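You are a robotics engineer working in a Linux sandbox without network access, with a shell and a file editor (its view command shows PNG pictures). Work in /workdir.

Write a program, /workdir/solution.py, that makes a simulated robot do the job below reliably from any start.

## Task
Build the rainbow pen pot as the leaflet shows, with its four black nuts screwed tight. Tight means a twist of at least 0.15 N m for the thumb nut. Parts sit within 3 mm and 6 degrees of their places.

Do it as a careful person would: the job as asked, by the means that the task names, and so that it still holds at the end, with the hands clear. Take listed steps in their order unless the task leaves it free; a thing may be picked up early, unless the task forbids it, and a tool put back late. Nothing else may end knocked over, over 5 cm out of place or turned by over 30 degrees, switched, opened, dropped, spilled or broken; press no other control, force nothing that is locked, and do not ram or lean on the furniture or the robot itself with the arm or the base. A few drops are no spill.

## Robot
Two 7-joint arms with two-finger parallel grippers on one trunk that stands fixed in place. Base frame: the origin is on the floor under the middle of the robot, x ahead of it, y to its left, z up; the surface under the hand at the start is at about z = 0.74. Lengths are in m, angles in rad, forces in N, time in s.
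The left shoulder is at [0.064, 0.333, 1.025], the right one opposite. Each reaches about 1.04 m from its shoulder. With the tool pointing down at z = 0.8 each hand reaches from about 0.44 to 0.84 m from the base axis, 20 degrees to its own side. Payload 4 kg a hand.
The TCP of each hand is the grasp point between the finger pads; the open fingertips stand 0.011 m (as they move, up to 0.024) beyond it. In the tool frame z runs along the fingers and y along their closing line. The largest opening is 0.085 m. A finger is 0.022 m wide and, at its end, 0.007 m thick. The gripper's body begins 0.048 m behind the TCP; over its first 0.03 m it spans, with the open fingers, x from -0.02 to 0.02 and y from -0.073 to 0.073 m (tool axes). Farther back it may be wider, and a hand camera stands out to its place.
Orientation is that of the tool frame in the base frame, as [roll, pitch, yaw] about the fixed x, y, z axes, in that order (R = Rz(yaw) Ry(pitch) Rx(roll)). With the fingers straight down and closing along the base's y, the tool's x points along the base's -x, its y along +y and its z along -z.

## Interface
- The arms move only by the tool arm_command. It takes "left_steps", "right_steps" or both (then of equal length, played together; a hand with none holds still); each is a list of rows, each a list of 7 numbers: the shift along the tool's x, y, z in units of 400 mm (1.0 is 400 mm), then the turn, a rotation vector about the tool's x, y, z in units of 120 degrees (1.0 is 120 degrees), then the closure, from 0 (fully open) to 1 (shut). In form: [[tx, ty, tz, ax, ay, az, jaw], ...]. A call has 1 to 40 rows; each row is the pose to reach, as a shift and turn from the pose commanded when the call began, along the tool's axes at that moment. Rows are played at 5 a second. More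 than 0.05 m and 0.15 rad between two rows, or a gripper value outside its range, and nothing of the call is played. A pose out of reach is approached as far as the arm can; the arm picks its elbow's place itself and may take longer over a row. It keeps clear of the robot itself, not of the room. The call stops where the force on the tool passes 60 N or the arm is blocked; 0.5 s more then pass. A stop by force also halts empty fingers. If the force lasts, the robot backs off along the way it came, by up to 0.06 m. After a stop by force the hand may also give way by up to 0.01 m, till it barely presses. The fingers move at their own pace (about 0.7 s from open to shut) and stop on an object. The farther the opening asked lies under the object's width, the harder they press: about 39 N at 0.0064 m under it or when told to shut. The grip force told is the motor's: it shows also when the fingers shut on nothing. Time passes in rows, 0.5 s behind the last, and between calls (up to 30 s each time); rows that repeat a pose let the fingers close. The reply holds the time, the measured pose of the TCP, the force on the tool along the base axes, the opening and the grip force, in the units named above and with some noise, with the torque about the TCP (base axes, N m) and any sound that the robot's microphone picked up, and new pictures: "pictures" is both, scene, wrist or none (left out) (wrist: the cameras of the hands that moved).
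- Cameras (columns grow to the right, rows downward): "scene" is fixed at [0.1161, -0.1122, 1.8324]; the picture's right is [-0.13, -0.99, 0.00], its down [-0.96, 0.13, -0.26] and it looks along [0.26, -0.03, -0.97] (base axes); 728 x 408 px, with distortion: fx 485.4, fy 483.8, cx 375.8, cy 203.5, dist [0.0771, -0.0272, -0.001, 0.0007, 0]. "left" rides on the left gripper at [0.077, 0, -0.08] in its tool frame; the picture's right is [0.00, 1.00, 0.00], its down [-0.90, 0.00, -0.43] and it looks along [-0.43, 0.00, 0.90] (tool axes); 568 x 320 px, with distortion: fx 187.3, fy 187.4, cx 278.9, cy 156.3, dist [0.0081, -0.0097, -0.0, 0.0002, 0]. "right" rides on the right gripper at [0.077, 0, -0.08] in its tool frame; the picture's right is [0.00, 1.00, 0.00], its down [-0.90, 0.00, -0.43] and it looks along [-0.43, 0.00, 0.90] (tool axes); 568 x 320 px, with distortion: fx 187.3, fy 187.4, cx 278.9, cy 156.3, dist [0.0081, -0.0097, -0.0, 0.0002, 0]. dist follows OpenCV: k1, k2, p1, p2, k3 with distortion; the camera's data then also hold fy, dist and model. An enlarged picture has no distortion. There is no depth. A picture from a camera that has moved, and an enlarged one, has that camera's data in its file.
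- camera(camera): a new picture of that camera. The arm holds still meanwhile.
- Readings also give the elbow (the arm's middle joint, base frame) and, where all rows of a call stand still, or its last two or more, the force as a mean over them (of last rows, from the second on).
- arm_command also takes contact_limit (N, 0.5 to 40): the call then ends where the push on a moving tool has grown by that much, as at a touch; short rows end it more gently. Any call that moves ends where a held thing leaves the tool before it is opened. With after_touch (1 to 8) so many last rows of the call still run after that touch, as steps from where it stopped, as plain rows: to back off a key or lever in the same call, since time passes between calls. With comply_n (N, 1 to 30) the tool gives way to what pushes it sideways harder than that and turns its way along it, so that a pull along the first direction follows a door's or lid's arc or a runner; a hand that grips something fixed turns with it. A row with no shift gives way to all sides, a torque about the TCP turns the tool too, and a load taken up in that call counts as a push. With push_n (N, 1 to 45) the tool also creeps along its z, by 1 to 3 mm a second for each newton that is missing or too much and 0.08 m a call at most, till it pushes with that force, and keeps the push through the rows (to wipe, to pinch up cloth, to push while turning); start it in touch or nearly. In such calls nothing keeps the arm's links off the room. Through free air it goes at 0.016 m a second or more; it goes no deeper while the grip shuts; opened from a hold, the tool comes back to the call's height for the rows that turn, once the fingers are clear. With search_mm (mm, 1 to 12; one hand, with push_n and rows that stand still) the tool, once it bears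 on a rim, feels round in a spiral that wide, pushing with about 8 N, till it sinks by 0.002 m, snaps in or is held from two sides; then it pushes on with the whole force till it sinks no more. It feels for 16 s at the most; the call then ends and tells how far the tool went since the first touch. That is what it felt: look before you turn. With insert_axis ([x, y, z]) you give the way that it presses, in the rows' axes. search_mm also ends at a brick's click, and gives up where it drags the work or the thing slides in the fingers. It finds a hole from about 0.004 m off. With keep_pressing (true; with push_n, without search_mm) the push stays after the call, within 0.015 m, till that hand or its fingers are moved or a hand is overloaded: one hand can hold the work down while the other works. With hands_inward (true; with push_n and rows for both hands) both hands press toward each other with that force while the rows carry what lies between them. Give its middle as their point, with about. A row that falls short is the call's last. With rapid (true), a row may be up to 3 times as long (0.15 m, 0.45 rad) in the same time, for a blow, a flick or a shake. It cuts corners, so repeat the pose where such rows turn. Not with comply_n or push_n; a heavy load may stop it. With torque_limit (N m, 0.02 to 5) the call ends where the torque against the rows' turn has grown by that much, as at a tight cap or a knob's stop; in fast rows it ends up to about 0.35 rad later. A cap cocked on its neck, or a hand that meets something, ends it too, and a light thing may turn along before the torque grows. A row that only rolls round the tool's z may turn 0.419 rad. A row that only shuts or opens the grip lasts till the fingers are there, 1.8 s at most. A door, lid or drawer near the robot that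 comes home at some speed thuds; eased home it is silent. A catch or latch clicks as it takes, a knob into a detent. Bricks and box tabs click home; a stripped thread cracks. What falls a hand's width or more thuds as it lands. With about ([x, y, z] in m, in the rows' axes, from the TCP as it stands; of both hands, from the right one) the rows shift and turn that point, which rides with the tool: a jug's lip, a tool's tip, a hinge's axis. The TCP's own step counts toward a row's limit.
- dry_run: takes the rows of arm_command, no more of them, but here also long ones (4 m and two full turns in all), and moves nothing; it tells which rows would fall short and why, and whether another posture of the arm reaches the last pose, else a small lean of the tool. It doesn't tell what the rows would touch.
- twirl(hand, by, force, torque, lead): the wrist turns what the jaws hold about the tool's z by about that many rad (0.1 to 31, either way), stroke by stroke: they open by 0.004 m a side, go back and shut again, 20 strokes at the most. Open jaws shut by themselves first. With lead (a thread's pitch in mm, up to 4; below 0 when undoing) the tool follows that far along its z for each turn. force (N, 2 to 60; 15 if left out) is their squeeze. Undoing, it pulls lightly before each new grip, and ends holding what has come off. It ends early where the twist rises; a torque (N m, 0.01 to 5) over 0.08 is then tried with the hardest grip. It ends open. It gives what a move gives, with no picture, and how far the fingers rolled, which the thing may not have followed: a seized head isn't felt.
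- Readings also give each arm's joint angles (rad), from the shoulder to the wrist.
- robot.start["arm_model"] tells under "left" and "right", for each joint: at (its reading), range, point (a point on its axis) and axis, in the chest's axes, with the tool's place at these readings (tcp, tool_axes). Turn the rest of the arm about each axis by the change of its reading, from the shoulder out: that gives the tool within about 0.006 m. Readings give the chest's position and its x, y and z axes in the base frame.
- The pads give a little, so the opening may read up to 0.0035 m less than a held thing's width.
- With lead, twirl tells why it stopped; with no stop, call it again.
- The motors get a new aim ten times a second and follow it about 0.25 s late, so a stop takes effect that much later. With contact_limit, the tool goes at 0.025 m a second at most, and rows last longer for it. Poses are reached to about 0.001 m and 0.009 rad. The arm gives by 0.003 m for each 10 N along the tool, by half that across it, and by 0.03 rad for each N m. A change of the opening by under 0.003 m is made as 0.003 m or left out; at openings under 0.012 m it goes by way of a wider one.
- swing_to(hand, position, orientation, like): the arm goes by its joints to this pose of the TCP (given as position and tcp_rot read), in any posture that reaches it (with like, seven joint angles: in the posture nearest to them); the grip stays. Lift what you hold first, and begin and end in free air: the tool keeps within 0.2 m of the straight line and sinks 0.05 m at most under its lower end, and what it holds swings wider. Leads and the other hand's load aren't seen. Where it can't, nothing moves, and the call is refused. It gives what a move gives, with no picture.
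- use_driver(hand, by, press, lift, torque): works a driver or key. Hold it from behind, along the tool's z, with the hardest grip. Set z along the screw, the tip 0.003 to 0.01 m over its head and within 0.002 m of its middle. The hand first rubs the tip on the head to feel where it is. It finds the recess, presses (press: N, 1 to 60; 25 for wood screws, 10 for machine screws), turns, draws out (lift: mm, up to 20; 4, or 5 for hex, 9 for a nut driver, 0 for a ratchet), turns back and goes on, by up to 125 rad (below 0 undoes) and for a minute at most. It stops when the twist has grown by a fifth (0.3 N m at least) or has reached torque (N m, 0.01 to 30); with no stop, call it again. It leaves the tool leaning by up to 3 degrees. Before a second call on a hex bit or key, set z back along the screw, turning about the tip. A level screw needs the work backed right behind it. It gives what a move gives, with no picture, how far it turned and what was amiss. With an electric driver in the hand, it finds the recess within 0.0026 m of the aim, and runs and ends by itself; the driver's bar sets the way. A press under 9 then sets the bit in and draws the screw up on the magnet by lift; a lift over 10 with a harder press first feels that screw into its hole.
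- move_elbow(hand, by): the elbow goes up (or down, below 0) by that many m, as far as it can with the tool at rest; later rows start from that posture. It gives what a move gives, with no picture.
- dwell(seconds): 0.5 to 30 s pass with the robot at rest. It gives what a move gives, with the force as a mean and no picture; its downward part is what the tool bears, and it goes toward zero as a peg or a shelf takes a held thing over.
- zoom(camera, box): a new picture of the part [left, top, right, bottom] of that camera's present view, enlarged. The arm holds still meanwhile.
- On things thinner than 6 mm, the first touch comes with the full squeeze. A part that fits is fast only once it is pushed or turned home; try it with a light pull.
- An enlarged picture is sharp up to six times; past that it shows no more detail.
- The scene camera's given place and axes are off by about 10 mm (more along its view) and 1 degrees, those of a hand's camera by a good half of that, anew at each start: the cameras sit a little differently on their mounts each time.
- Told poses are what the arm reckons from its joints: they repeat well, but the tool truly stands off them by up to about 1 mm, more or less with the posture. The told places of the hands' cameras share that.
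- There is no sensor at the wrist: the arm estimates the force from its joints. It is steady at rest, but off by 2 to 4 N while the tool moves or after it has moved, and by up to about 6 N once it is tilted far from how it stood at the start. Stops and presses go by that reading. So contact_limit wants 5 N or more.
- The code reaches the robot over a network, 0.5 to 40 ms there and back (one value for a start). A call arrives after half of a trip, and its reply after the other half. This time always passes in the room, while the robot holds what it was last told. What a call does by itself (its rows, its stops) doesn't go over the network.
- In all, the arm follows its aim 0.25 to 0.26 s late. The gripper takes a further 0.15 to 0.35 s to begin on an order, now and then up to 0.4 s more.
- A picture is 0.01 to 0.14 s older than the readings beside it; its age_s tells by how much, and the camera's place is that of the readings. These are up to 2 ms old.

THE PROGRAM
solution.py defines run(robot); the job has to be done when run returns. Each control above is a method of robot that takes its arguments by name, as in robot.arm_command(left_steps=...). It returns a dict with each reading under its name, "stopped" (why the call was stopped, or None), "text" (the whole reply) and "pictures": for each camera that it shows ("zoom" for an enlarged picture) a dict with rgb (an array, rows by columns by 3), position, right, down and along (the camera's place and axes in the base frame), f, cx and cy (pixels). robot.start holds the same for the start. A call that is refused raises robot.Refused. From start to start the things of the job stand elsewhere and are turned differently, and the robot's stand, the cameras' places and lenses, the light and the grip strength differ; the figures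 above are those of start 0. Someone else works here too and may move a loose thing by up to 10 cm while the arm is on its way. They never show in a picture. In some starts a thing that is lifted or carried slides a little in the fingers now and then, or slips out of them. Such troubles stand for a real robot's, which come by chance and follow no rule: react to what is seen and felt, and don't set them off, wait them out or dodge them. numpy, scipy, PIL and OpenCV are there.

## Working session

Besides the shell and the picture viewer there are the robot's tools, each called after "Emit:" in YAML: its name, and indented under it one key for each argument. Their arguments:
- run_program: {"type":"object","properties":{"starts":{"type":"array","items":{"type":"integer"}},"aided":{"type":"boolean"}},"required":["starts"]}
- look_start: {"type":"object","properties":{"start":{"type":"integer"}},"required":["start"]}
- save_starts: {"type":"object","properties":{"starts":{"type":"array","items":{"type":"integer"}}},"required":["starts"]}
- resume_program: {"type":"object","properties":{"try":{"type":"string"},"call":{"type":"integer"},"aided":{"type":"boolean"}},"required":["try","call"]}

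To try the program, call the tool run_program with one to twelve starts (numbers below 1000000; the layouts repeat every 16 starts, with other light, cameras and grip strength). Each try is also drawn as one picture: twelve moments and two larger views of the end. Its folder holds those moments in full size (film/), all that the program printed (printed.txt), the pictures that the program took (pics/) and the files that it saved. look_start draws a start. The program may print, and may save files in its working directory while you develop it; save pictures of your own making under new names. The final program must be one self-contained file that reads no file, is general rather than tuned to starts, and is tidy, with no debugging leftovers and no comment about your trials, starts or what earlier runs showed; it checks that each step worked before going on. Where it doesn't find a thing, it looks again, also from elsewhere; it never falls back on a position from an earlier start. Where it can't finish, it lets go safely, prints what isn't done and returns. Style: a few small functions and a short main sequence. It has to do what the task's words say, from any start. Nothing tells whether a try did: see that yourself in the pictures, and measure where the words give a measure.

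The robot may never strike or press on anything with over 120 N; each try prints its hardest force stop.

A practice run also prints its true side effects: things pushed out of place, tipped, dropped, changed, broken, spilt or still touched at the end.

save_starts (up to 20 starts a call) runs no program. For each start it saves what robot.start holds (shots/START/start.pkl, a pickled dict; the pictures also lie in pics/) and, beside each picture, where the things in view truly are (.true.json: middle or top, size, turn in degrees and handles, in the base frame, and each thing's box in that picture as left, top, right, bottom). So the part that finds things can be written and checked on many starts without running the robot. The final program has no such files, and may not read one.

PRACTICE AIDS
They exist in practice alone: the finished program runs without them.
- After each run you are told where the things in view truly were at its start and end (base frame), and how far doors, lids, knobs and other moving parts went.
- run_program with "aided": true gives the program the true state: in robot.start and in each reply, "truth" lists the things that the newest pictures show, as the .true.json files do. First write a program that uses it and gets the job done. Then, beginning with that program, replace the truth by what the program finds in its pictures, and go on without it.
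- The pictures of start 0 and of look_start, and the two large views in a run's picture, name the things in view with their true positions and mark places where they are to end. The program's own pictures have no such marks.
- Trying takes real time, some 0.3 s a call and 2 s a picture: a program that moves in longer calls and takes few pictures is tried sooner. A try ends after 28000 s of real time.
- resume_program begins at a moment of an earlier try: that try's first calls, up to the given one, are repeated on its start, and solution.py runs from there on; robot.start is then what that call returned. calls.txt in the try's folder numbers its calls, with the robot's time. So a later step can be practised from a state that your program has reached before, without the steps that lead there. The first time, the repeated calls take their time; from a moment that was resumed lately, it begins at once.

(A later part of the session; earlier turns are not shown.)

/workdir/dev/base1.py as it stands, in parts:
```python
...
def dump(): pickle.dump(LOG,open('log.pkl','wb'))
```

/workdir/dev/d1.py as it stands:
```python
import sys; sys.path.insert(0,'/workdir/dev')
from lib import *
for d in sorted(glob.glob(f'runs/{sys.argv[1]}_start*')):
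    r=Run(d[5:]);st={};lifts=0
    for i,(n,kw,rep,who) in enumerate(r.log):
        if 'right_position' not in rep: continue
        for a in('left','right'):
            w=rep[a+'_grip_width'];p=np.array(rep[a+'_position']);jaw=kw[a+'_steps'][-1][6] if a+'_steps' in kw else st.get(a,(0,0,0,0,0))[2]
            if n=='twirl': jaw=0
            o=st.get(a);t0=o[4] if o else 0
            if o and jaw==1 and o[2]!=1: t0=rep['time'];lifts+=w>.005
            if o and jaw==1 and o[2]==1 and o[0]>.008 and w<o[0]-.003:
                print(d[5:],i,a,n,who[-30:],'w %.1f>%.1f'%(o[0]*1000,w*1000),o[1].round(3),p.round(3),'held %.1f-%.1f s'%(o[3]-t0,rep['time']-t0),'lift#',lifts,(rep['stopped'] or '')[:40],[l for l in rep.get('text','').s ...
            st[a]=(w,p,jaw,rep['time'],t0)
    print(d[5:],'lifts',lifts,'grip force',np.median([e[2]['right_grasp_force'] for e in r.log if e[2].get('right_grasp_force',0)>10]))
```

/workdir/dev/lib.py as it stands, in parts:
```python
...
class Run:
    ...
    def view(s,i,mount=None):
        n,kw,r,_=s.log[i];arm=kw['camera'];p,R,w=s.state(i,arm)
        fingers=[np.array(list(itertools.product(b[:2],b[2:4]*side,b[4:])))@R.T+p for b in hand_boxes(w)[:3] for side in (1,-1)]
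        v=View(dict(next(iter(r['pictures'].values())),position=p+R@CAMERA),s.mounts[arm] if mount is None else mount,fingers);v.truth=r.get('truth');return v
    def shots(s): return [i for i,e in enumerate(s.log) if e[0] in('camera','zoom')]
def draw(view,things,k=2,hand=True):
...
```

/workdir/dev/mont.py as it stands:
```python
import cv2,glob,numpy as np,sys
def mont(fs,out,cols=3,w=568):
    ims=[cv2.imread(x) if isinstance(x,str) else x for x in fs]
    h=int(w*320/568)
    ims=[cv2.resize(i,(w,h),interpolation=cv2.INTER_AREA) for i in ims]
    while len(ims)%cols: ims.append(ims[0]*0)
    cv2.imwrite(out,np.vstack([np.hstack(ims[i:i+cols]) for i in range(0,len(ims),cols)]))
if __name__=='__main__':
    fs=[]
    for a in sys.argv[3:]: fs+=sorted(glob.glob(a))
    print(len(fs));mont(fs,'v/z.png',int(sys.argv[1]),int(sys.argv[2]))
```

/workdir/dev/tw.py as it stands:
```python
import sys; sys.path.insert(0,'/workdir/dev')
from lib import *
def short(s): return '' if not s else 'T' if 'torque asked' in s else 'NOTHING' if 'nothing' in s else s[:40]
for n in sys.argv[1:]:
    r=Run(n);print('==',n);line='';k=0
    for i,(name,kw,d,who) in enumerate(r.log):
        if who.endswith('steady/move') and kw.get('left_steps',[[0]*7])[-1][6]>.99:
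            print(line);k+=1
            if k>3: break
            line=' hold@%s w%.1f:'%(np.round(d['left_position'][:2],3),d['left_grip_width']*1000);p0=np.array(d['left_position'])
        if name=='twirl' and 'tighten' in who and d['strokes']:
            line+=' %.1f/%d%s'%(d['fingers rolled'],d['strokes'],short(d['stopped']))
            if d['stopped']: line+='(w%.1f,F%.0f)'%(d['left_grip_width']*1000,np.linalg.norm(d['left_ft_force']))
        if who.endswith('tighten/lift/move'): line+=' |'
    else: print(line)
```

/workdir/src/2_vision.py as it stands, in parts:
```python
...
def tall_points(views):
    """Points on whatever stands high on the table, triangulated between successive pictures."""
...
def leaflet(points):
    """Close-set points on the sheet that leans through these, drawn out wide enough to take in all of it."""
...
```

```bash
cd /workdir && cat > dev/t1.py <<'E'
import sys; sys.path.insert(0,'/workdir/dev')
from lib import *
r=Run(sys.argv[1]);a,b=int(sys.argv[2]),int(sys.argv[3])
for i in range(a,b):
    n,kw,d,who=r.log[i]
    arm='left' if 'left_steps' in kw or kw.get('hand')=='left' or kw.get('camera')=='left' else 'right'
    print(i,n,arm,who[-40:],len(kw.get(arm+'_steps',[])),d.get(arm+'_position'),d.get(arm+'_ft_force'),d.get(arm+'_grip_width'),(d.get('stopped') or '')[:60])
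E
python3 dev/t1.py 029_start130 85 97; python3 - <<'E'
import sys; sys.path.insert(0,'/workdir/dev')
from lib import *
r=Run('029_start130')
k=[k for t,i,k in r.kept if t=='survey'][0]
L=k['leaflet'];print(L.min(0),L.max(0));f=L[L[:,2]<.75];print(f[[0,-1]])
ims=[draw(r.view(i),[],1.5,False) for i in (88,95,96)]
ims.append(cv2.resize(cv2.imread('runs/029_start130/film/'+sorted(os.listdir('runs/029_start130/film'))[-1]),ims[0].shape[1::-1]))
ims=[cv2.resize(i,ims[0].shape[1::-1]) for i in ims]
cv2.imwrite('v/z.png',np.vstack([np.hstack(ims[:2]),np.hstack(ims[2:])]))
E
```

```text
85 camera right put_down/survey/sweep/look 0 None None None 
86 arm_command right approach/hover/travel/move 20 [0.766, 0.0398, 0.9076] [-1.6, -1.0, -1.0] 0.0276 
87 arm_command right approach/hover/travel/move 1 [0.7654, 0.0397, 0.9074] [-2.2, 0.1, -1.4] 0.0276 
88 zoom right add/approach/confirm/look 0 None None None 
89 arm_command right use/park/travel/move 16 [0.4644, -0.4597, 1.0001] [-1.6, 1.7, 0.4] 0.0276 
90 arm_command left drag/hover/travel/move 17 [0.7917, 0.0601, 0.9074] [0.0, 1.9, -0.1] 0.0 
91 arm_command left approach/drag/lower/move 4 [0.7926, 0.0601, 0.7774] [-3.5, 3.6, 8.1] 0.0 
92 arm_command left add/approach/drag/move 10 [0.7923, 0.1044, 0.7677] [-0.9, -0.3, 4.3] 0.0 
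93 arm_command left approach/drag/lift/move 4 [0.7927, 0.1053, 0.8983] [-1.1, 1.0, -0.7] 0.0 
94 arm_command left approach/hover/travel/move 15 [0.7906, 0.0941, 0.9067] [-0.6, 1.2, -0.8] 0.0279 
95 zoom left add/approach/confirm/look 0 None None None 
96 camera left add/approach/confirm/look 0 None None None 
[ 0.6374 -0.5359  0.74  ] [0.8556 0.0191 1.01  ]
[[ 0.6374 -0.5359  0.74  ]
 [ 0.699   0.0191  0.74  ]]
```

View /workdir/v/z.png

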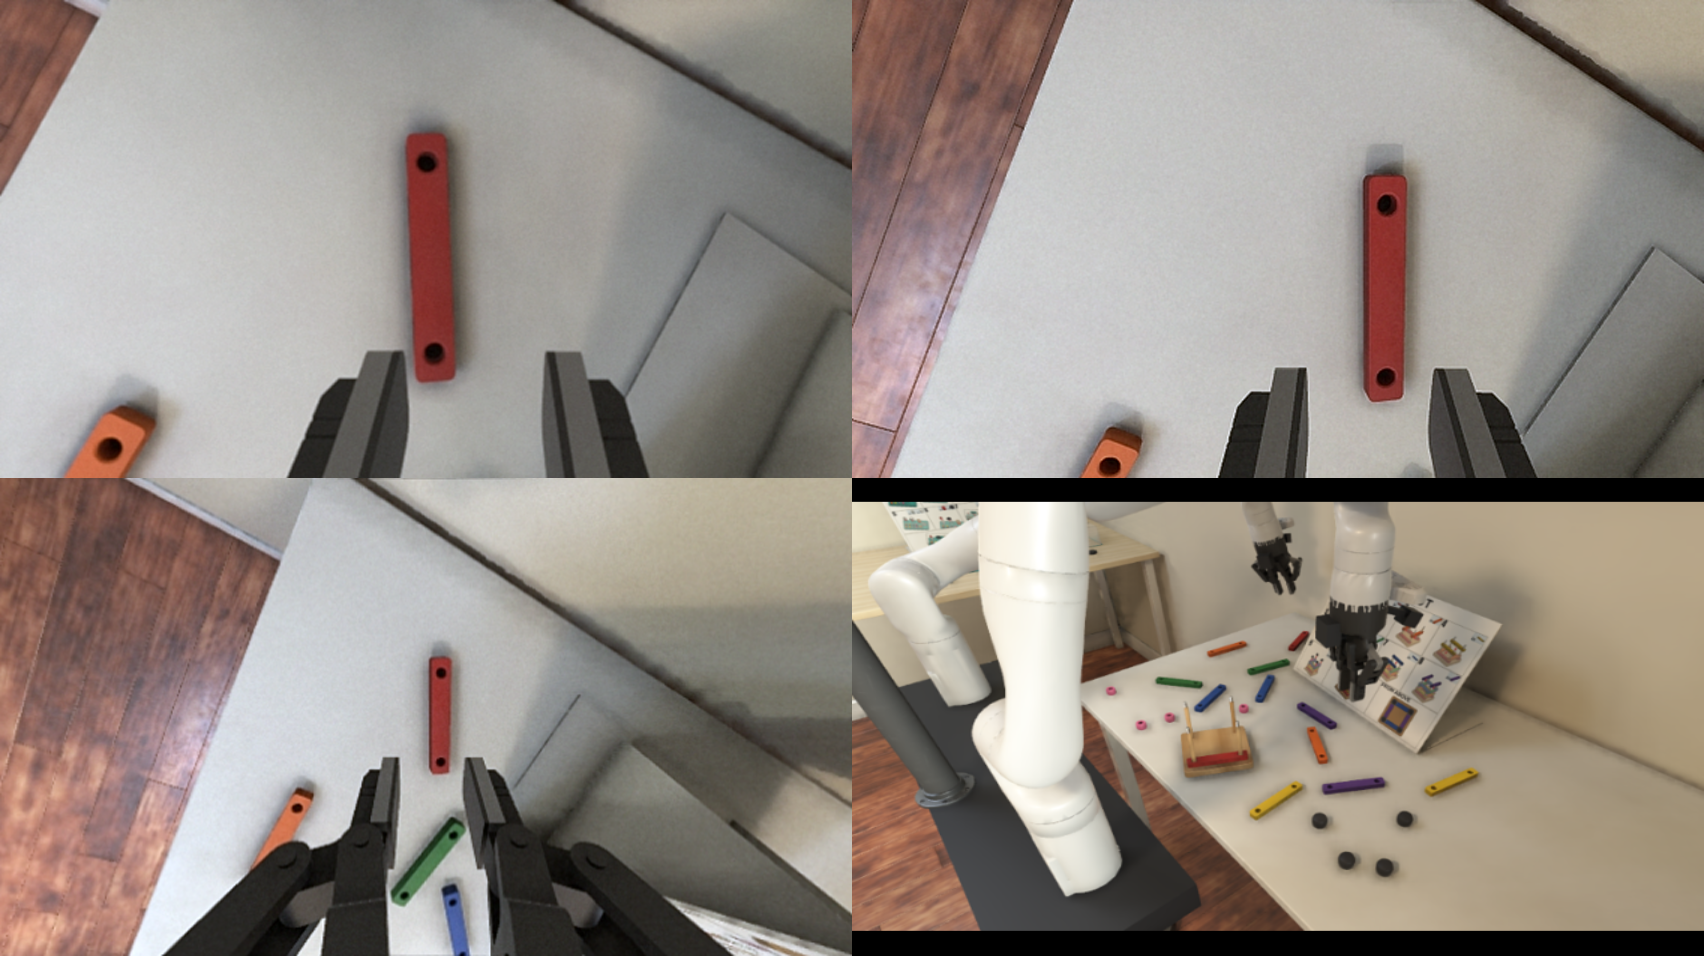

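```bash
cd /workdir && cat > dev/lf.py <<'E'
import sys; sys.path.insert(0,'/workdir/dev')
from lib import *
from multiprocessing import Pool
def one(d):
    r=Run(d[5:])
    t,i,k=[x for x in r.kept if x[0]=='survey'][0]
    idx=[j for j in r.shots() if j<=i and 'sweep' in r.log[j][3]]
    p=tall_points([r.view(j) for j in idx]);L=leaflet(p)
    dist=cKDTree(L).query(p)[0];q=p[dist<.015]
    pickle.dump(p,open('/tmp/tall_%s.pkl'%d[5:],'wb'))
    return '%s lay%2d n%4d on%4d y %.3f %.3f (%.3f) on-sheet y %.3f %.3f (%.3f) z %.3f %.3f'%(d[5:],int(d.split('start')[1])%16,len(p),len(q),p[:,1].min(),p[:,1].max(),np.ptp(p[:,1]),q[:,1].min(),q[:,1].max(),np.ptp(q[:,1]),q[:,2].min(),q[:,2].max())
if __name__=='__main__':
    for o in sorted(Pool(2).map(one,sorted(sum((glob.glob(f'runs/{b}*') for b in sys.argv[1:]),[]))),key=lambda s:s.split('lay')[1][:2]): print(o)
E
python3 dev/lf.py 023 024 029; ls shots | head -3; python3 - <<'E'
import json,glob
f=sorted(glob.glob('/workdir/shots/2/pics/*scene*.true.json')+glob.glob('/workdir/shots/2/*scene*.true.json'))
print(f)
for o in json.load(open(f[0])) if isinstance(json.load(open(f[0])),list) else json.load(open(f[0])).values():
    print(str(o)[:200])
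E
```

```text
023_start96 lay 0 n  34 on  34 y -0.481 -0.214 (0.267) on-sheet y -0.481 -0.214 (0.267) z 0.817 0.901
024_start112 lay 0 n  49 on  49 y -0.479 -0.111 (0.367) on-sheet y -0.479 -0.111 (0.367) z 0.786 0.898
029_start128 lay 0 n  29 on  29 y -0.457 -0.211 (0.246) on-sheet y -0.457 -0.211 (0.246) z 0.800 0.899
023_start97 lay 1 n  64 on  63 y -0.484 -0.078 (0.406) on-sheet y -0.484 -0.078 (0.406) z 0.774 0.872
024_start113 lay 1 n  33 on  33 y -0.416 -0.120 (0.296) on-sheet y -0.416 -0.120 (0.296) z 0.786 0.870
029_start129 lay 1 n  70 on  70 y -0.445 -0.109 (0.335) on-sheet y -0.445 -0.109 (0.335) z 0.772 0.874
023_start98 lay 2 n  28 on  28 y -0.449 -0.104 (0.345) on-sheet y -0.449 -0.104 (0.345) z 0.800 0.873
024_start114 lay 2 n  26 on  26 y -0.362 -0.115 (0.248) on-sheet y -0.362 -0.115 (0.248) z 0.797 0.903
029_start130 lay 2 n  44 on  42 y -0.424 -0.088 (0.335) on-sheet y -0.424 -0.088 (0.335) z 0.786 0.905
023_start99 lay 3 n  36 on  36 y -0.428 -0.065 (0.363) on-sheet y -0.428 -0.065 (0.363) z 0.788 0.902
024_start115 lay 3 n  37 on  37 y -0.423 -0.065 (0.358) on-sheet y -0.423 -0.065 (0.358) z 0.787 0.895
023_start100 lay 4 n  70 on  69 y -0.365 0.004 (0.370) on-sheet y -0.365 0.004 (0.370) z 0.771 0.894
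024_start116 lay 4 n  30 on  30 y -0.344 -0.015 (0.330) on-sheet y -0.344 -0.015 (0.330) z 0.780 0.882
029_start132 lay 4 n  81 on  80 y -0.367 0.004 (0.371) on-sheet y -0.367 0.004 (0.371) z 0.771 0.891
023_start101 lay 5 n  77 on  76 y -0.355 0.040 (0.395) on-sheet y -0.355 0.040 (0.395) z 0.780 0.900
024_start117 lay 5 n  67 on  66 y -0.329 0.043 (0.372) on-sheet y -0.329 0.043 (0.372) z 0.772 0.873
029_start133 lay 5 n  92 on  92 y -0.350 0.050 (0.399) on-sheet y -0.350 0.050 (0.399) z 0.772 0.900
023_start102 lay 6 n  22 on  22 y -0.371 -0.007 (0.364) on-sheet y -0.371 -0.007 (0.364) z 0.799 0.892
024_start118 lay 6 n  59 on  59 y -0.396 -0.011 (0.386) on-sheet y -0.396 -0.011 (0.386) z 0.772 0.899
023_start103 lay 7 n  57 on  56 y -0.491 -0.144 (0.346) on-sheet y -0.491 -0.144 (0.346) z 0.772 0.865
024_start120 lay 8 n  80 on  78 y -0.296 0.075 (0.371) on-sheet y -0.296 0.075 (0.371) z 0.771 0.930
024_start121 lay 9 n  85 on  85 y -0.281 0.090 (0.371) on-sheet y -0.281 0.090 (0.371) z 0.771 0.893
029_start137 lay 9 n  89 on  89 y -0.280 0.091 (0.370) on-sheet y -0.280 0.091 (0.370) z 0.771 0.903
024_start122 lay10 n  77 on  77 y -0.406 -0.025 (0.381) on-sheet y -0.406 -0.025 (0.381) z 0.780 0.901
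029_start138 lay10 n  40 on  40 y -0.366 -0.023 (0.343) on-sheet y -0.366 -0.023 (0.343) z 0.771 0.876
024_start123 lay11 n  74 on  74 y -0.290 0.086 (0.376) on-sheet y -0.290 0.086 (0.376) z 0.773 0.903
029_start139 lay11 n  64 on  61 y -0.278 0.086 (0.364) on-sheet y -0.278 0.086 (0.364) z 0.771 0.882
023_start108 lay12 n  70 on  70 y -0.338 0.016 (0.354) on-sheet y -0.338 0.016 (0.354) z 0.774 0.876
024_start124 lay12 n  48 on  48 y -0.336 0.010 (0.346) on-sheet y -0.336 0.010 (0.346) z 0.772 0.864
029_start140 lay12 n  86 on  86 y -0.338 0.044 (0.382) on-sheet y -0.338 0.044 (0.382) z 0.772 0.871
023_start109 lay13 n  98 on  96 y -0.263 0.082 (0.345) on-sheet y -0.263 0.082 (0.345) z 0.775 0.882
029_start125 lay13 n 101 on  99 y -0.288 0.091 (0.379) on-sheet y -0.288 0.090 (0.378) z 0.771 0.886
023_start110 lay14 n  72 on  72 y -0.292 0.080 (0.372) on-sheet y -0.292 0.080 (0.372) z 0.773 0.872
029_start126 lay14 n  74 on  74 y -0.299 0.079 (0.378) on-sheet y -0.299 0.079 (0.378) z 0.771 0.896
023_start111 lay15 n  84 on  83 y -0.344 0.018 (0.362) on-sheet y -0.344 0.018 (0.362) z 0.770 0.880
029_start143 lay15 n  72 on  69 y -0.354 -0.004 (0.350) on-sheet y -0.354 -0.004 (0.350) z 0.772 0.875
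0
1
10
['/workdir/shots/2/pics/000_scene.true.json']
0.0
[{'name': 'pot base', 'centre': [0.359, -0.22, 0.798], 'size': [0.128, 0.128, 0.117], 'yaw': -118.0, 'tilt': 0, 'foot_top_z': [0.74, 0.857], 'box': [354, 196, 387, 248]}, {'name': 'drilled stick', 'ce
```

```bash
cd /workdir && for f in $(grep -l DRAG runs/02[3459]*/notes.txt | grep -v 029_start130); do echo $f; grep -B1 -A4 DRAG $f | grep -v posture | cut -c1-190; done; grep -c BLOCKED runs/029*/notes.txt; grep -B3 -A3 BLOCKED runs/029*/notes.txt | grep -E "down|held|SLID" | cut -c6-150 | head -70
```

```text
runs/023_start109/notes.txt
[371 622s] STOP approach/drag/lower/move stopped in row 4 (right hand): the force on the tool changed by as much as was asked; the commanded pose now lies on the row's line, as far along as 
[371 622s] DRAG purple [-0.039, -0.0225] [0.0005, 0.0003, 0.0008]
[373 625s] grip right purple [0.5165, -0.3516, 0.7655, 0.0244, 0.0, 0.0] shift 0.0 cost 0.6415 False
[375 628s] seen purple [7.1916, 4.6723] 1.0
[375 628s] grip right purple [0.5237, -0.3469, 0.7655, 0.0202, 0.0, 0.0] shift 0.0 cost 1.7607 False
runs/024_start121/notes.txt
[464 786s] grip right purple [0.6597, -0.1758, 0.7814, 2.7999, 0.0, 0.0] shift 0.0 cost 6.9524 True
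[466 795s] DRAG purple [-0.045, 0.0] [0.0001, 0.0, 0.0003]
[468 798s] grip right purple [0.6147, -0.1758, 0.7744, 1.6218, 0.0, 0.0] shift 0.0 cost 4.1207 False
[470 801s] TIPPED purple [11.4122, 1.0234] 1.0
[470 801s] grip right purple [0.6261, -0.1748, 0.7744, 1.6226, 0.0, 0.0] shift 0.0 cost 4.2853 False
runs/029_start139/notes.txt
[434 896s] STOP approach/drag/lower/move stopped in row 4 (right hand): the force on the tool changed by as much as was asked; the commanded pose now lies on the row's line, as far along as 
[434 896s] DRAG nut [0.0225, -0.039] [0.0009, 0.0005, 0.0029]
[436 901s] grip right nut [0.6554, -0.4177, 0.7655, 4.7176, 0.0, 0.0] shift -0.004 cost 5.1787 False
[438 905s] seen nut [0.567, 9.3622] 1.0
[438 905s] grip right nut [0.656, -0.4079, 0.7672, 4.7176, -0.001, 0.2] shift 0.0 cost 5.7822 False
runs/029_start125/notes.txt:0
runs/029_start126/notes.txt:1
runs/029_start128/notes.txt:3
runs/029_start129/notes.txt:4
runs/029_start130/notes.txt:0
runs/029_start132/notes.txt:0
runs/029_start133/notes.txt:0
runs/029_start137/notes.txt:3
runs/029_start138/notes.txt:1
runs/029_start139/notes.txt:3
runs/029_start140/notes.txt:0
runs/029_start143/notes.txt:0
029_start126/notes.txt-[480 950s] down 0 [0.2353, 0.2193, 4.5958]
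029_start126/notes.txt-[482 951s] down 1 [-0.2647, 0.5193, 1.2958]
029_start128/notes.txt-[407 736s] down 0 [0.0219, 0.1495, 4.1018]
029_start128/notes.txt-[409 738s] down 1 [-0.6781, -0.7505, 1.2018]
029_start128/notes.txt-[443 849s] down 0 [-0.0864, 0.2146, 4.7028]
029_start128/notes.txt-[445 850s] down 1 [-0.2864, 0.6146, 0.8028]
029_start128/notes.txt-[478 967s] down 0 [-0.7225, 0.3741, 4.499]
029_start128/notes.txt-[480 969s] down 1 [-0.3225, -0.4259, 0.999]
029_start129/notes.txt-[453 806s] down 0 [0.2341, 0.4678, 4.6001]
029_start129/notes.txt-[455 807s] down 1 [-0.2659, -0.0322, 5.2001]
029_start129/notes.txt-[457 809s] down 2 [0.9341, 0.3678, 5.2001]
029_start129/notes.txt-[459 810s] down 3 [-0.7659, 0.0678, 1.4001]
029_start129/notes.txt-[478 884s] down 0 [0.0816, 0.132, 3.4979]
029_start129/notes.txt-[480 886s] down 1 [0.3816, 2.632, 1.3979]
029_start137/notes.txt-[378 648s] down 0 [0.4864, 0.6692, 4.6021]
029_start137/notes.txt-[380 650s] down 1 [-0.1136, -1.3308, 1.2021]
029_start137/notes.txt-[419 802s] down 0 [0.0933, 0.0339, 4.5952]
029_start137/notes.txt-[421 804s] down 1 [0.1933, 0.5339, 5.3952]
029_start137/notes.txt-[423 806s] down 2 [-0.9067, 0.5339, 1.5952]
029_start138/notes.txt-[399 680s] down 0 [-0.0658, 0.2165, 4.3033]
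029_start138/notes.txt-[401 681s] down 1 [-0.0658, -0.9835, 0.4033]
029_start139/notes.txt-[401 738s] down 0 [0.474, -0.3568, 5.0996]
029_start139/notes.txt-[403 740s] down 1 [-0.626, -0.4568, 1.6996]
029_start139/notes.txt-[422 818s] down 0 [0.1174, 0.1804, 4.6021]
029_start139/notes.txt-[424 820s] down 1 [0.1174, 0.0804, 4.6021]
029_start139/notes.txt-[426 822s] down 2 [-0.7826, -0.0196, 1.5021]
```

```bash
cd /workdir && grep -B12 -A8 "TIGHT False" runs/029_start139/notes.txt | cut -c1-230; python3 dev/tw.py 029_start139 029_start128 029_start137 029_start140 029_start143; python3 dev/d1.py 029 | cut -c1-200
```

```text
[496 1400s] STOP tighten/<genexpr>/withstands/twirl the twist at the wrist rose to the torque asked for
[496 1400s] twirl 0.2 5.952 4 the twist at the wrist rose to the torque asked for [0.2941, -0.1284, 0.8727, -1.129, -0.0037, 0.0093] 0.0393
[498 1422s] STOP tighten/<genexpr>/withstands/twirl the twist at the wrist rose to the torque asked for
[498 1422s] twirl 0.3 0.227 3 the twist at the wrist rose to the torque asked for [0.2945, -0.1284, 0.874, -2.346, 0.0031, 0.0054] 0.0393
[498 1422s] TIGHT True
[506 1437s] pot [-0.3202, 0.8972, 2.2972] 0.8377
[512 1454s] turned [0.3808, -0.0864, 0.86, 1.5624, 0.0, 0.0] [0.2948, -0.0857, 0.86, -1.5792, 0.0, 0.0] [1.606, 0.553, 1.122, 2.155, -0.681, 0.846, -1.635]
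[516 1460s] pot [0.1929, -0.2759, 17.4508] 0.8024
[521 1475s] steady [0.0391, 0.0265, 0.127, 0.0185, 0.0055, 0.0657] [0.3834, -0.0327, 0.8657, -1.8326, -0.3365, -1.2557] 0.0252 [-0.257, 1.136, -0.646, 1.962, -1.138, 0.789, 2.791]
[524 1549s] twirl 0.2 10.769 5 None [0.2925, -0.1264, 0.8709, -0.194, 0.004, -0.0002] 0.0384
[526 1588s] STOP tighten/<genexpr>/withstands/twirl the arm has no room for the strokes
[526 1588s] twirl 0.2 1.414 7 the arm has no room for the strokes [0.2904, -0.126, 0.8735, -3.3842, 0.0043, 0.0006] 0.0261
[526 1588s] TIGHT False
[535 1606s] pot [-3.9063, 1.2761, -28.3509] 0.8393
[537 1607s] pot [-0.201, 0.3591, -0.7198] 0.8435
[542 1622s] steady [0.0404, 0.0259, 0.13, 0.0194, 0.0059, 0.0691] [0.3805, -0.0323, 0.8657, -1.8326, -0.3365, -1.2557] 0.0252 [-0.272, 1.147, -0.667, 1.969, -1.122, 0.771, 2.786]
[545 1686s] twirl 0.2 12.566 5 None [0.2884, -0.1259, 0.8709, -2.037, 0.0008, 0.0052] 0.0387
[547 1710s] STOP tighten/<genexpr>/withstands/twirl the twist at the wrist rose to the torque asked for
[547 1710s] twirl 0.2 0.89 3 the twist at the wrist rose to the torque asked for [0.2888, -0.1252, 0.874, 0.15, 0.0052, -0.0008] 0.0387
[549 1726s] STOP tighten/<genexpr>/withstands/twirl the twist at the wrist rose to the torque asked for
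[549 1726s] twirl 0.3 0.401 2 the twist at the wrist rose to the torque asked for [0.2883, -0.1261, 0.8739, -2.417, 0.0004, 0.0025] 0.0393
== 029_start139

 hold@[ 0.383 -0.034] w25.5: 12.6/6 12.6/6 0.0/2T(w25.5,F5) 0.6/2 0.0/2T(w25.5,F5) | 12.6/6 10.8/5 6.0/4T(w25.5,F6) 0.2/3T(w25.5,F7) |
 hold@[ 0.384 -0.032] w25.2: 10.8/5 1.4/7the arm has no room for the strokes(w25.2,F6) |
 hold@[ 0.38  -0.032] w25.2: 12.6/5 0.9/3T(w25.2,F6) 0.4/2T(w24.9,F4) | 12.6/6 12.6/6 0.4/2T(w24.9,F4) 0.6/2 0.0/2T(w24.9,F6) |
== 029_start128

 hold@[ 0.354 -0.101] w25.7: 12.6/6 12.6/6 0.2/2T(w25.7,F1) 0.4/2T(w25.7,F2) | 12.6/6 12.6/6 0.1/2T(w25.7,F3) 0.3/2T(w25.7,F5) |
 hold@[ 0.352 -0.1  ] w25.2: 12.6/6 12.6/6 0.0/2T(w25.2,F4) 0.6/2 0.0/2T(w24.7,F4) | 12.6/6 12.6/6 0.4/2T(w24.7,F5) 0.0/2T(w24.7,F5) |
== 029_start137

 hold@[ 0.418 -0.135] w24.7: 12.6/6 12.6/6 0.0/2T(w24.7,F3) 0.3/2T(w24.7,F3) | 12.6/6 12.6/6 0.0/2T(w24.7,F2) 0.6/2 0.0/2T(w24.7,F3) |
 hold@[ 0.414 -0.139] w25.5: 12.6/6 12.6/6 0.2/2T(w25.5,F2) 0.3/2T(w25.5,F2) | 12.6/6 12.6/6 0.6/2T(w25.5,F2) 0.6/2 0.2/2T(w25.5,F1) |
== 029_start140

 hold@[ 0.458 -0.174] w25.6: 12.6/6 12.6/6 0.0/2T(w25.6,F5) 0.0/2T(w25.6,F4) | 12.6/6 12.2/7T(w25.6,F5) 0.0/2T(w25.6,F5) |
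 hold@[ 0.453 -0.176] w24.8: 12.6/6 12.6/6 0.2/2T(w24.8,F3) 0.3/2T(w24.8,F3) | 12.6/6 12.6/6 0.2/2T(w24.8,F3) 0.2/2T(w24.8,F3) |
== 029_start143

 hold@[ 0.45  -0.039] w25.6: 12.6/6 12.6/6 0.0/2T(w25.6,F2) 0.2/2T(w25.6,F3) | 12.6/6 12.6/6 0.0/2T(w25.6,F2) 0.6/2 0.6/2 0.0/2T(w25.6,F1) |
 hold@[ 0.447 -0.04 ] w25.3: 12.6/6 12.6/6 0.0/2T(w24.9,F1) 0.3/2T(w24.9,F1) | 12.6/6 12.6/6 0.2/2T(w24.9,F2) 0.3/2T(w24.9,F3) |
029_start125 lifts 25 grip force 36.8
029_start126 lifts 27 grip force 26.8
029_start128 lifts 26 grip force 31.8
029_start129 44 right arm_command run/add/take/move w 18.1>0.0 [ 0.691 -0.124  0.768] [ 0.691 -0.125  0.802] held 0.0-1.4 s lift# 1 stopped in row 1 (right hand): the held  []
029_start129 225 right arm_command add/thread_on/carry/move w 20.7>0.0 [0.361 0.023 0.802] [ 0.452 -0.006  0.802] held 1.0-2.0 s lift# 10 stopped in row 4 (right hand): the held  []
029_start129 lifts 26 grip force 24.8
029_start130 lifts 1 grip force 26.7
029_start132 323 right arm_command add/thread_on/carry/move w 18.0>0.0 [ 0.591 -0.541  0.803] [ 0.328 -0.331  0.801] held 0.8-3.5 s lift# 17 stopped in row 11 (right hand): the held []
029_start132 lifts 25 grip force 26.8
029_start133 lifts 26 grip force 23.8
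029_start137 lifts 26 grip force 24.8
029_start138 lifts 25 grip force 40.8
029_start139 lifts 28 grip force 27.75
029_start140 lifts 25 grip force 33.8
029_start143 lifts 28 grip force 24.8
```

```bash
cd /workdir && python3 - <<'E'
import sys; sys.path.insert(0,'/workdir/dev')
from lib import *
r=Run('029_start139')
for i,(n,kw,d,who) in enumerate(r.log):
    if i>=482 and 'right_joint angles' in d and ('right_steps' in kw or kw.get('hand')=='right'):
        print(i,n,who[-28:],np.array(d['right_joint angles']).round(2),np.round(d['right_elbow'],2),np.round(d['right_position'],3),d.get('fingers rolled'),d.get('strokes'),(d.get('stopped') or '')[:30])
print(r.log[526][2]['text'][:600])
print(np.array([j['range'] for j in [r.log[0][2]['arm_model']['right']]][0]))
E
```

```text
482 twirl n/<genexpr>/withstands/twirl [ 1.03  0.45  0.65  2.   -0.38  0.81 -1.47] [ 0.16 -0.17  1.4 ] [ 0.382 -0.129  0.873] 12.566 6 
483 arm_command nexpr>/withstands/lower/move [ 1.03  0.45  0.65  2.   -0.37  0.81 -1.47] [ 0.16 -0.17  1.4 ] [ 0.381 -0.13   0.873] None None 
484 twirl n/<genexpr>/withstands/twirl [ 1.09  0.46  0.73  2.01 -0.42  0.82 -1.7 ] [ 0.16 -0.16  1.4 ] [ 0.381 -0.13   0.873] 0.035 2 the twist at the wrist rose to
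485 arm_command nexpr>/withstands/lower/move [ 1.03  0.44  0.64  2.01 -0.37  0.8  -1.47] [ 0.16 -0.18  1.4 ] [ 0.381 -0.131  0.874] None None 
486 twirl n/<genexpr>/withstands/twirl [ 1.11  0.47  0.76  2.01 -0.44  0.83 -2.12] [ 0.15 -0.16  1.4 ] [ 0.379 -0.13   0.874] 0.593 2 
487 arm_command nexpr>/withstands/lower/move [ 0.97  0.43  0.56  2.   -0.31  0.79 -1.52] [ 0.17 -0.19  1.41] [ 0.381 -0.13   0.874] None None 
488 twirl n/<genexpr>/withstands/twirl [ 0.98  0.43  0.57  2.   -0.32  0.8  -1.58] [ 0.17 -0.18  1.41] [ 0.379 -0.131  0.874] 0.035 2 the twist at the wrist rose to
489 arm_command <lambda>/tighten/lift/move [ 1.01  0.37  0.6   1.96 -0.26  0.89 -1.63] [ 0.15 -0.2   1.42] [ 0.379 -0.131  0.907] None None 
490 arm_command <lambda>/tighten/travel/move [ 1.35  0.23  0.77  2.17 -0.22  0.81 -2.45] [ 0.09 -0.23  1.43] [ 0.295 -0.13   0.907] None None 
491 arm_command nexpr>/withstands/lower/move [ 1.28  0.31  0.72  2.22 -0.32  0.7  -2.36] [ 0.1  -0.2   1.42] [ 0.295 -0.13   0.874] None None 
492 twirl n/<genexpr>/withstands/twirl [ 1.59  0.48  1.21  2.23 -0.63  0.84 -1.96] [ 0.06 -0.13  1.4 ] [ 0.294 -0.129  0.872] 12.566 6 
493 arm_command nexpr>/withstands/lower/move [ 1.61  0.49  1.23  2.22 -0.62  0.85 -2.  ] [ 0.06 -0.13  1.39] [ 0.295 -0.13   0.874] None None 
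494 twirl n/<genexpr>/withstands/twirl [ 1.48  0.4   1.    2.21 -0.47  0.78 -0.4 ] [ 0.08 -0.16  1.41] [ 0.294 -0.128  0.872] 10.786 5 
495 arm_command nexpr>/withstands/lower/move [ 1.7   0.68  1.5   2.23 -0.81  1.03 -1.76] [ 0.04 -0.06  1.35] [ 0.295 -0.129  0.874] None None 
496 twirl n/<genexpr>/withstands/twirl [ 1.58  0.46  1.18  2.23 -0.61  0.83 -1.12] [ 0.07 -0.14  1.4 ] [ 0.294 -0.128  0.873] 5.952 4 the twist at the wrist rose to
497 arm_command nexpr>/withstands/lower/move [ 1.69  0.62  1.44  2.23 -0.77  0.97 -1.81] [ 0.04 -0.08  1.36] [ 0.295 -0.129  0.874] None None 
498 twirl n/<genexpr>/withstands/twirl [ 1.61  0.48  1.22  2.23 -0.62  0.84 -2.32] [ 0.06 -0.13  1.4 ] [ 0.294 -0.128  0.874] 0.227 3 the twist at the wrist rose to
499 arm_command <lambda>/tighten/lift/move [ 1.71  0.41  1.33  2.18 -0.51  0.92 -2.42] [ 0.05 -0.16  1.41] [ 0.294 -0.129  0.907] None None 
505 arm_command _nuts/locate_pot/travel/move [ 1.18  0.35  0.61  1.98 -0.26  0.88 -0.44] [ 0.12 -0.19  1.42] [ 0.338 -0.087  0.907] None None 
507 arm_command en_nuts/turn_pot/travel/move [ 0.81  0.39  0.22  1.87 -0.1   0.89  1.02] [ 0.18 -0.22  1.41] [ 0.381 -0.086  0.907] None None 
508 arm_command ten_nuts/turn_pot/lower/move [ 0.79  0.47  0.19  1.94 -0.12  0.75  1.04] [ 0.2 -0.2  1.4] [ 0.38  -0.086  0.86 ] None None 
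509 arm_command n/tighten_nuts/turn_pot/move [ 0.79  0.47  0.19  1.94 -0.12  0.75  1.04] [ 0.2 -0.2  1.4] [ 0.381 -0.086  0.86 ] None None 
510 arm_command n/tighten_nuts/turn_pot/move [ 1.19  0.45  0.63  2.06 -0.4   0.74 -0.31] [ 0.14 -0.16  1.4 ] [ 0.337 -0.086  0.86 ] None None 
511 arm_command n/tighten_nuts/turn_pot/move [ 1.6   0.55  1.12  2.16 -0.68  0.84 -1.63] [ 0.06 -0.1   1.38] [ 0.295 -0.086  0.86 ] None None 
512 arm_command n/tighten_nuts/turn_pot/move [ 1.61  0.55  1.12  2.15 -0.68  0.85 -1.64] [ 0.06 -0.1   1.38] [ 0.295 -0.085  0.86 ] None None 
513 arm_command n/tighten_nuts/turn_pot/move [ 1.61  0.55  1.12  2.16 -0.68  0.85 -1.64] [ 0.06 -0.1   1.38] [ 0.294 -0.086  0.86 ] None None 
514 arm_command hten_nuts/turn_pot/lift/move [ 1.71  0.46  1.24  2.09 -0.54  0.96 -1.76] [ 0.04 -0.14  1.4 ] [ 0.295 -0.086  0.907] None None 
515 arm_command _nuts/locate_pot/travel/move [ 1.29  0.38  0.75  1.99 -0.33  0.9  -0.36] [ 0.11 -0.18  1.41] [ 0.338 -0.087  0.907] None None 
517 arm_command run/tighten_nuts/travel/move [ 1.42  0.26  0.87  2.17 -0.27  0.83 -0.68] [ 0.08 -0.22  1.43] [ 0.295 -0.13   0.907] None None 
522 arm_command <lambda>/tighten/travel/move [ 1.72  0.43  1.36  2.18 -0.53  0.94 -2.06] [ 0.04 -0.15  1.4 ] [ 0.295 -0.13   0.907] None None 
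523 arm_command nexpr>/withstands/lower/move [ 1.62  0.49  1.25  2.23 -0.63  0.85 -1.97] [ 0.06 -0.13  1.39] [ 0.295 -0.13   0.874] None None 
524 twirl n/<genexpr>/withstands/twirl [ 1.22  0.31  0.62  2.22 -0.28  0.69 -0.6 ] [ 0.11 -0.21  1.42] [ 0.292 -0.126  0.871] 10.769 5 
525 arm_command nexpr>/withstands/lower/move [ 1.56  0.43  1.13  2.23 -0.55  0.8  -2.08] [ 0.07 -0.15  1.41] [ 0.296 -0.13   0.874] None None 
526 twirl n/<genexpr>/withstands/twirl [ 1.73  0.73  1.55  2.24 -0.85  1.08 -3.08] [ 0.02 -0.05  1.34] [ 0.29  -0.126  0.874] 1.414 7 the arm has no room for the st
527 arm_command <lambda>/tighten/lift/move [ 1.73  0.73  1.55  2.24 -0.85  1.08 -3.08] [ 0.02 -0.05  1.34] [ 0.29  -0.126  0.874] None None 
533 arm_command _nuts/locate_pot/travel/move [ 1.36  0.39  0.84  2.04 -0.37  0.88 -0.98] [ 0.1  -0.17  1.41] [ 0.328 -0.094  0.9  ] None None 
534 arm_command _nuts/locate_pot/travel/move [ 1.21  0.36  0.64  1.98 -0.28  0.89 -0.41] [ 0.12 -0.19  1.42] [ 0.338 -0.087  0.908] None None 
536 arm_command _nuts/locate_pot/travel/move [ 1.22  0.36  0.65  1.99 -0.28  0.88 -0.44] [ 0.12 -0.19  1.42] [ 0.334 -0.086  0.907] None None 
538 arm_command run/tighten_nuts/travel/move [ 1.34  0.23  0.74  2.17 -0.21  0.81 -0.76] [ 0.09 -0.24  1.43] [ 0.29  -0.127  0.907] None None 
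543 arm_command <lambda>/tighten/travel/move [ 1.68  0.35  1.23  2.18 -0.44  0.88 -2.22] [ 0.05 -0.18  1.42] [ 0.29  -0.127  0.907] None None 
544 arm_command nexpr>/withstands/lower/move [ 1.57  0.43  1.12  2.23 -0.55  0.79 -2.11] [ 0.07 -0.15  1.4 ] [ 0.29  -0.126  0.873] None None 
545 twirl n/<genexpr>/withstands/twirl [ 1.21  0.3   0.6   2.23 -0.28  0.68 -2.45] [ 0.11 -0.21  1.43] [ 0.288 -0.126  0.871] 12.566 5 
546 arm_command nexpr>/withstands/lower/move [ 1.22  0.3   0.61  2.22 -0.26  0.69 -2.46] [ 0.11 -0.21  1.43] [ 0.289 -0.126  0.874] None None 
547 twirl n/<genexpr>/withstands/twirl [ 0.87  0.27  0.18  2.21 -0.07  0.66 -0.5 ] [ 0.14 -0.25  1.43] [ 0.289 -0.125  0.874] 0.89 3 the twist at the wrist rose to
548 arm_command nexpr>/withstands/lower/move [ 1.28  0.31  0.7   2.22 -0.31  0.7  -2.4 ] [ 0.1  -0.2   1.42] [ 0.29  -0.127  0.873] None None 
549 twirl n/<genexpr>/withstands/twirl [ 1.36  0.32  0.8   2.23 -0.36  0.71 -2.73] [ 0.1  -0.2   1.42] [ 0.288 -0.126  0.874] 0.401 2 the twist at the wrist rose to
550 arm_command <lambda>/tighten/lift/move [ 1.44  0.24  0.86  2.18 -0.26  0.82 -2.83] [ 0.08 -0.23  1.43] [ 0.288 -0.126  0.908] None None 
551 arm_command <lambda>/tighten/travel/move [ 0.99  0.36  0.56  1.96 -0.24  0.88 -1.62] [ 0.15 -0.21  1.42] [ 0.377 -0.129  0.907] None None 
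552 arm_command nexpr>/withstands/lower/move [ 0.96  0.42  0.52  2.01 -0.29  0.78 -1.57] [ 0.16 -0.19  1.41] [ 0.376 -0.129  0.874] None None 
553 twirl n/<genexpr>/withstands/twirl [ 1.07  0.44  0.68  2.03 -0.39  0.79 -1.47] [ 0.16 -0.17  1.4 ] [ 0.374 -0.128  0.872] 12.566 6 
554 arm_command nexpr>/withstands/lower/move [ 1.07  0.44  0.68  2.02 -0.39  0.8  -1.48] [ 0.15 -0.17  1.4 ] [ 0.376 -0.128  0.874] None None 
555 twirl n/<genexpr>/withstands/twirl [ 1.06  0.45  0.66  2.02 -0.38  0.81 -1.49] [ 0.16 -0.17  1.4 ] [ 0.374 -0.128  0.872] 12.566 6 
556 arm_command nexpr>/withstands/lower/move [ 1.06  0.44  0.67  2.01 -0.37  0.81 -1.48] [ 0.16 -0.17  1.4 ] [ 0.376 -0.129  0.874] None None 
557 twirl n/<genexpr>/withstands/twirl [ 1.15  0.47  0.79  2.02 -0.45  0.83 -1.89] [ 0.15 -0.16  1.4 ] [ 0.374 -0.13   0.874] 0.384 2 the twist at the wrist rose to
558 arm_command nexpr>/withstands/lower/move [ 1.05  0.44  0.65  2.02 -0.37  0.79 -1.49] [ 0.16 -0.18  1.4 ] [ 0.376 -0.129  0.873] None None 
559 twirl n/<genexpr>/withstands/twirl [ 1.09  0.45  0.72  2.03 -0.41  0.81 -2.08] [ 0.15 -0.17  1.4 ] [ 0.374 -0.129  0.873] 0.593 2 
560 arm_command nexpr>/withstands/lower/move [ 0.97  0.42  0.54  2.02 -0.3   0.78 -1.56] [ 0.16 -0.19  1.41] [ 0.376 -0.129  0.874] None None 
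561 twirl n/<genexpr>/withstands/twirl [ 0.98  0.42  0.56  2.02 -0.32  0.79 -1.64] [ 0.16 -0.19  1.41] [ 0.374 -0.128  0.874] 0.035 2 the twist at the wrist rose to
562 arm_command <lambda>/tighten/lift/move [ 1.02  0.36  0.59  1.98 -0.26  0.88 -1.7 ] [ 0.14 -0.21  1.42] [ 0.373 -0.129  0.907] None None 
568 arm_command _nuts/locate_pot/travel/move [ 0.9   0.32  0.22  1.98 -0.09  0.86 -0.65] [ 0.15 -0.23  1.42] [ 0.334 -0.085  0.907] None None 
570 arm_command run/park/travel/move [ 0.09  0.34  0.56  1.64 -0.2   1.21  0.22] [ 0.2  -0.32  1.42] [ 0.465 -0.46   1.   ] None None 
time: 1588.2
left_position: [0.3836, -0.0326, 0.8653]
left_tcp_rot: [-3.135, -1.3, -1.838]
left_ft_force: [-0.9, 0.9, -6.0]
left_moment: [-0.96, 0.3, 0.29]
left_grip_width: 0.0252
left_grasp_force: 28.0
left_joint angles: [-0.258, 1.138, -0.648, 1.962, -1.138, 0.789, 2.793]
left_elbow: [0.426, 0.433, 1.2049]
right_position: [0.2904, -0.126, 0.8735]
right_tcp_rot: [3.14, 0.004, 2.899]
right_ft_force: [0.7, -0.5, -1.1]
right_moment: [0.02, -0.03, -0.15]
right_grip_width: 0.0261
right_grasp_force: 27.6
right_joint angles: [1.733, 0.726, 1.553, 2.236, -0.853, 1.079, -3.077]
right_elbow: [0.025, -0
[[-3.0543  3.0543]
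 [-2.1991  2.1991]
 [-3.0543  3.0543]
 [ 0.0349  2.5307]
 [-3.0543  3.0543]
 [-2.042   2.042 ]
 [-3.0543  3.0543]]
```

```bash
cd /workdir && for s in 138 140; do echo == $s; grep -B9 -A7 SEARCH runs/029_start$s/notes.txt | grep -v posture | cut -c1-170; done; grep -E "turned|\] pot " runs/029_start138/notes.txt | tail -7 | cut -c1-200;  grep -E "turned|\] pot " runs/029_start125/notes.txt | tail -7 | cut -c1-200
```

```text
== 138
[401 681s] down 1 [-0.0658, -0.9835, 0.4033]
[402 730s] twirl 0.2 12.566 5 None [0.4712, -0.2812, 0.8768, -1.662, -0.0051, 0.0055] 0.0385
[405 732s] new nut 0.9 0.191
[405 732s] grip right nut [0.3235, -0.4497, 0.7655, 5.8818, 0.0, 0.0] shift 0.0 cost 0.0 False
[407 736s] seen nut [-1.1456, -0.0182] 1.0
[412 744s] held nut [1.2551, 0.4246, 16.6496] 0.8602 0.0255 []
[418 751s] same [0.0, 0.0, 0.5] 0.35519999265670776
[418 751s] pot [0.7028, -1.3982, -7.0432] 0.1402
[419 751s] SEARCH [10.7028, 8.6018, -207.0432]
[421 754s] same [0.0, 0.0, 0.0] 0.38940000534057617
[421 754s] pot [2.0354, -1.8416, -37.0979] 0.7914
[423 756s] same [0.0, 0.0, -0.5] 0.3698999881744385
[423 756s] pot [-0.2792, 0.1175, 0.0221] 0.8739
[425 758s] down 0 [0.0966, 0.1356, 1.4004]
[426 808s] twirl 0.2 12.566 5 None [0.419, -0.166, 0.8764, -3.4942, 0.0019, 0.0052] 0.0381
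[429 810s] new nut 0.9773 0.9221
== 140
[480 1202s] twirl 0.2 12.566 6 None [0.534, -0.2791, 0.8725, -0.651, -0.0018, 0.0059] 0.0382
[482 1269s] STOP tighten/<genexpr>/withstands/twirl the twist at the wrist rose to the torque asked for
[482 1269s] twirl 0.2 12.235 7 the twist at the wrist rose to the torque asked for [0.5343, -0.2796, 0.8731, -0.653, -0.0049, 0.0018] 0.0382
[484 1283s] STOP tighten/<genexpr>/withstands/twirl the twist at the wrist rose to the torque asked for
[484 1283s] twirl 0.3 0.035 2 the twist at the wrist rose to the torque asked for [0.5352, -0.2805, 0.8738, -0.832, 0.0009, -0.0019] 0.0382
[484 1283s] TIGHT True
[492 1294s] pot [-2.5692, -0.2274, -0.2283] 0.8435
[498 1312s] turned [0.4524, -0.2278, 0.86, 1.4508, 0.0, 0.0] [0.5377, -0.2381, 0.86, -1.6908, 0.0, 0.0] [0.518, 0.653, 0.529, 1.655, -0.396, 0.944, -1.532]
[502 1317s] pot [-2.1885, -1.784, -0.7141] 0.6311
[503 1317s] SEARCH [-2.1885, -1.784, -0.7141]
[505 1320s] pot [-0.0155, -0.5492, 2.9705] 0.8364
[510 1333s] steady [0.0214, 0.0139, 0.0295, 0.0131, 0.0243, 0.0085] [0.4525, -0.1773, 0.8657, -1.309, 0.3365, -1.2557] 0.0248 [0.827, 0.995, 0.309, 2.063, -2.44, 1.375, 2
[513 1396s] twirl 0.2 12.566 6 None [0.5305, -0.2824, 0.8734, -0.651, -0.0054, 0.0111] 0.0385
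[515 1457s] twirl 0.2 12.566 6 None [0.5291, -0.2833, 0.872, -0.645, -0.0056, -0.0091] 0.0385
[517 1470s] STOP tighten/<genexpr>/withstands/twirl the twist at the wrist rose to the torque asked for
[517 1470s] twirl 0.2 0.192 2 the twist at the wrist rose to the torque asked for [0.53, -0.2842, 0.8742, -0.939, 0.0006, -0.007] 0.0385
[519 1483s] STOP tighten/<genexpr>/withstands/twirl the twist at the wrist rose to the torque asked for
[457 862s] pot [-1.5287, 0.8968, -2.7961] 0.8692
[465 930s] pot [-0.6969, -0.227, -0.501] 0.8539
[497 1261s] pot [-1.1738, -0.6775, -4.1576] 0.8093
[503 1278s] turned [0.4031, -0.2063, 0.86, 1.1825, 0.0, 0.0] [0.4827, -0.2388, 0.86, -1.9591, 0.0, 0.0] [0.714, 0.604, 0.752, 1.852, -0.525, 0.895, -1.667]
[507 1284s] pot [-1.3833, -0.8811, 4.6435] 0.8168
[539 1614s] pot [-3.5284, -0.8316, -37.8605] 0.8193
[541 1616s] pot [0.1215, 0.3199, -0.3261] 0.8024
[418 830s] pot [-0.0747, -1.3004, -1.5817] 0.8526
[427 892s] pot [-2.4816, -0.4095, -6.0444] 0.9227
[459 1223s] pot [-2.4539, 0.0172, -7.5015] 0.8905
[465 1240s] turned [0.4696, -0.216, 0.86, 1.392, 0.0, 0.0] [0.5543, -0.2313, 0.86, -1.7496, 0.0, 0.0] [0.515, 0.686, 0.529, 1.592, -0.403, 0.972, -1.613]
[469 1246s] pot [-1.5835, -1.4431, -7.2543] 0.8991
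[499 1568s] pot [-4.2204, -1.6644, -65.193] 0.8435
[501 1569s] pot [-0.5644, 0.0545, -0.5469] 0.8597
```

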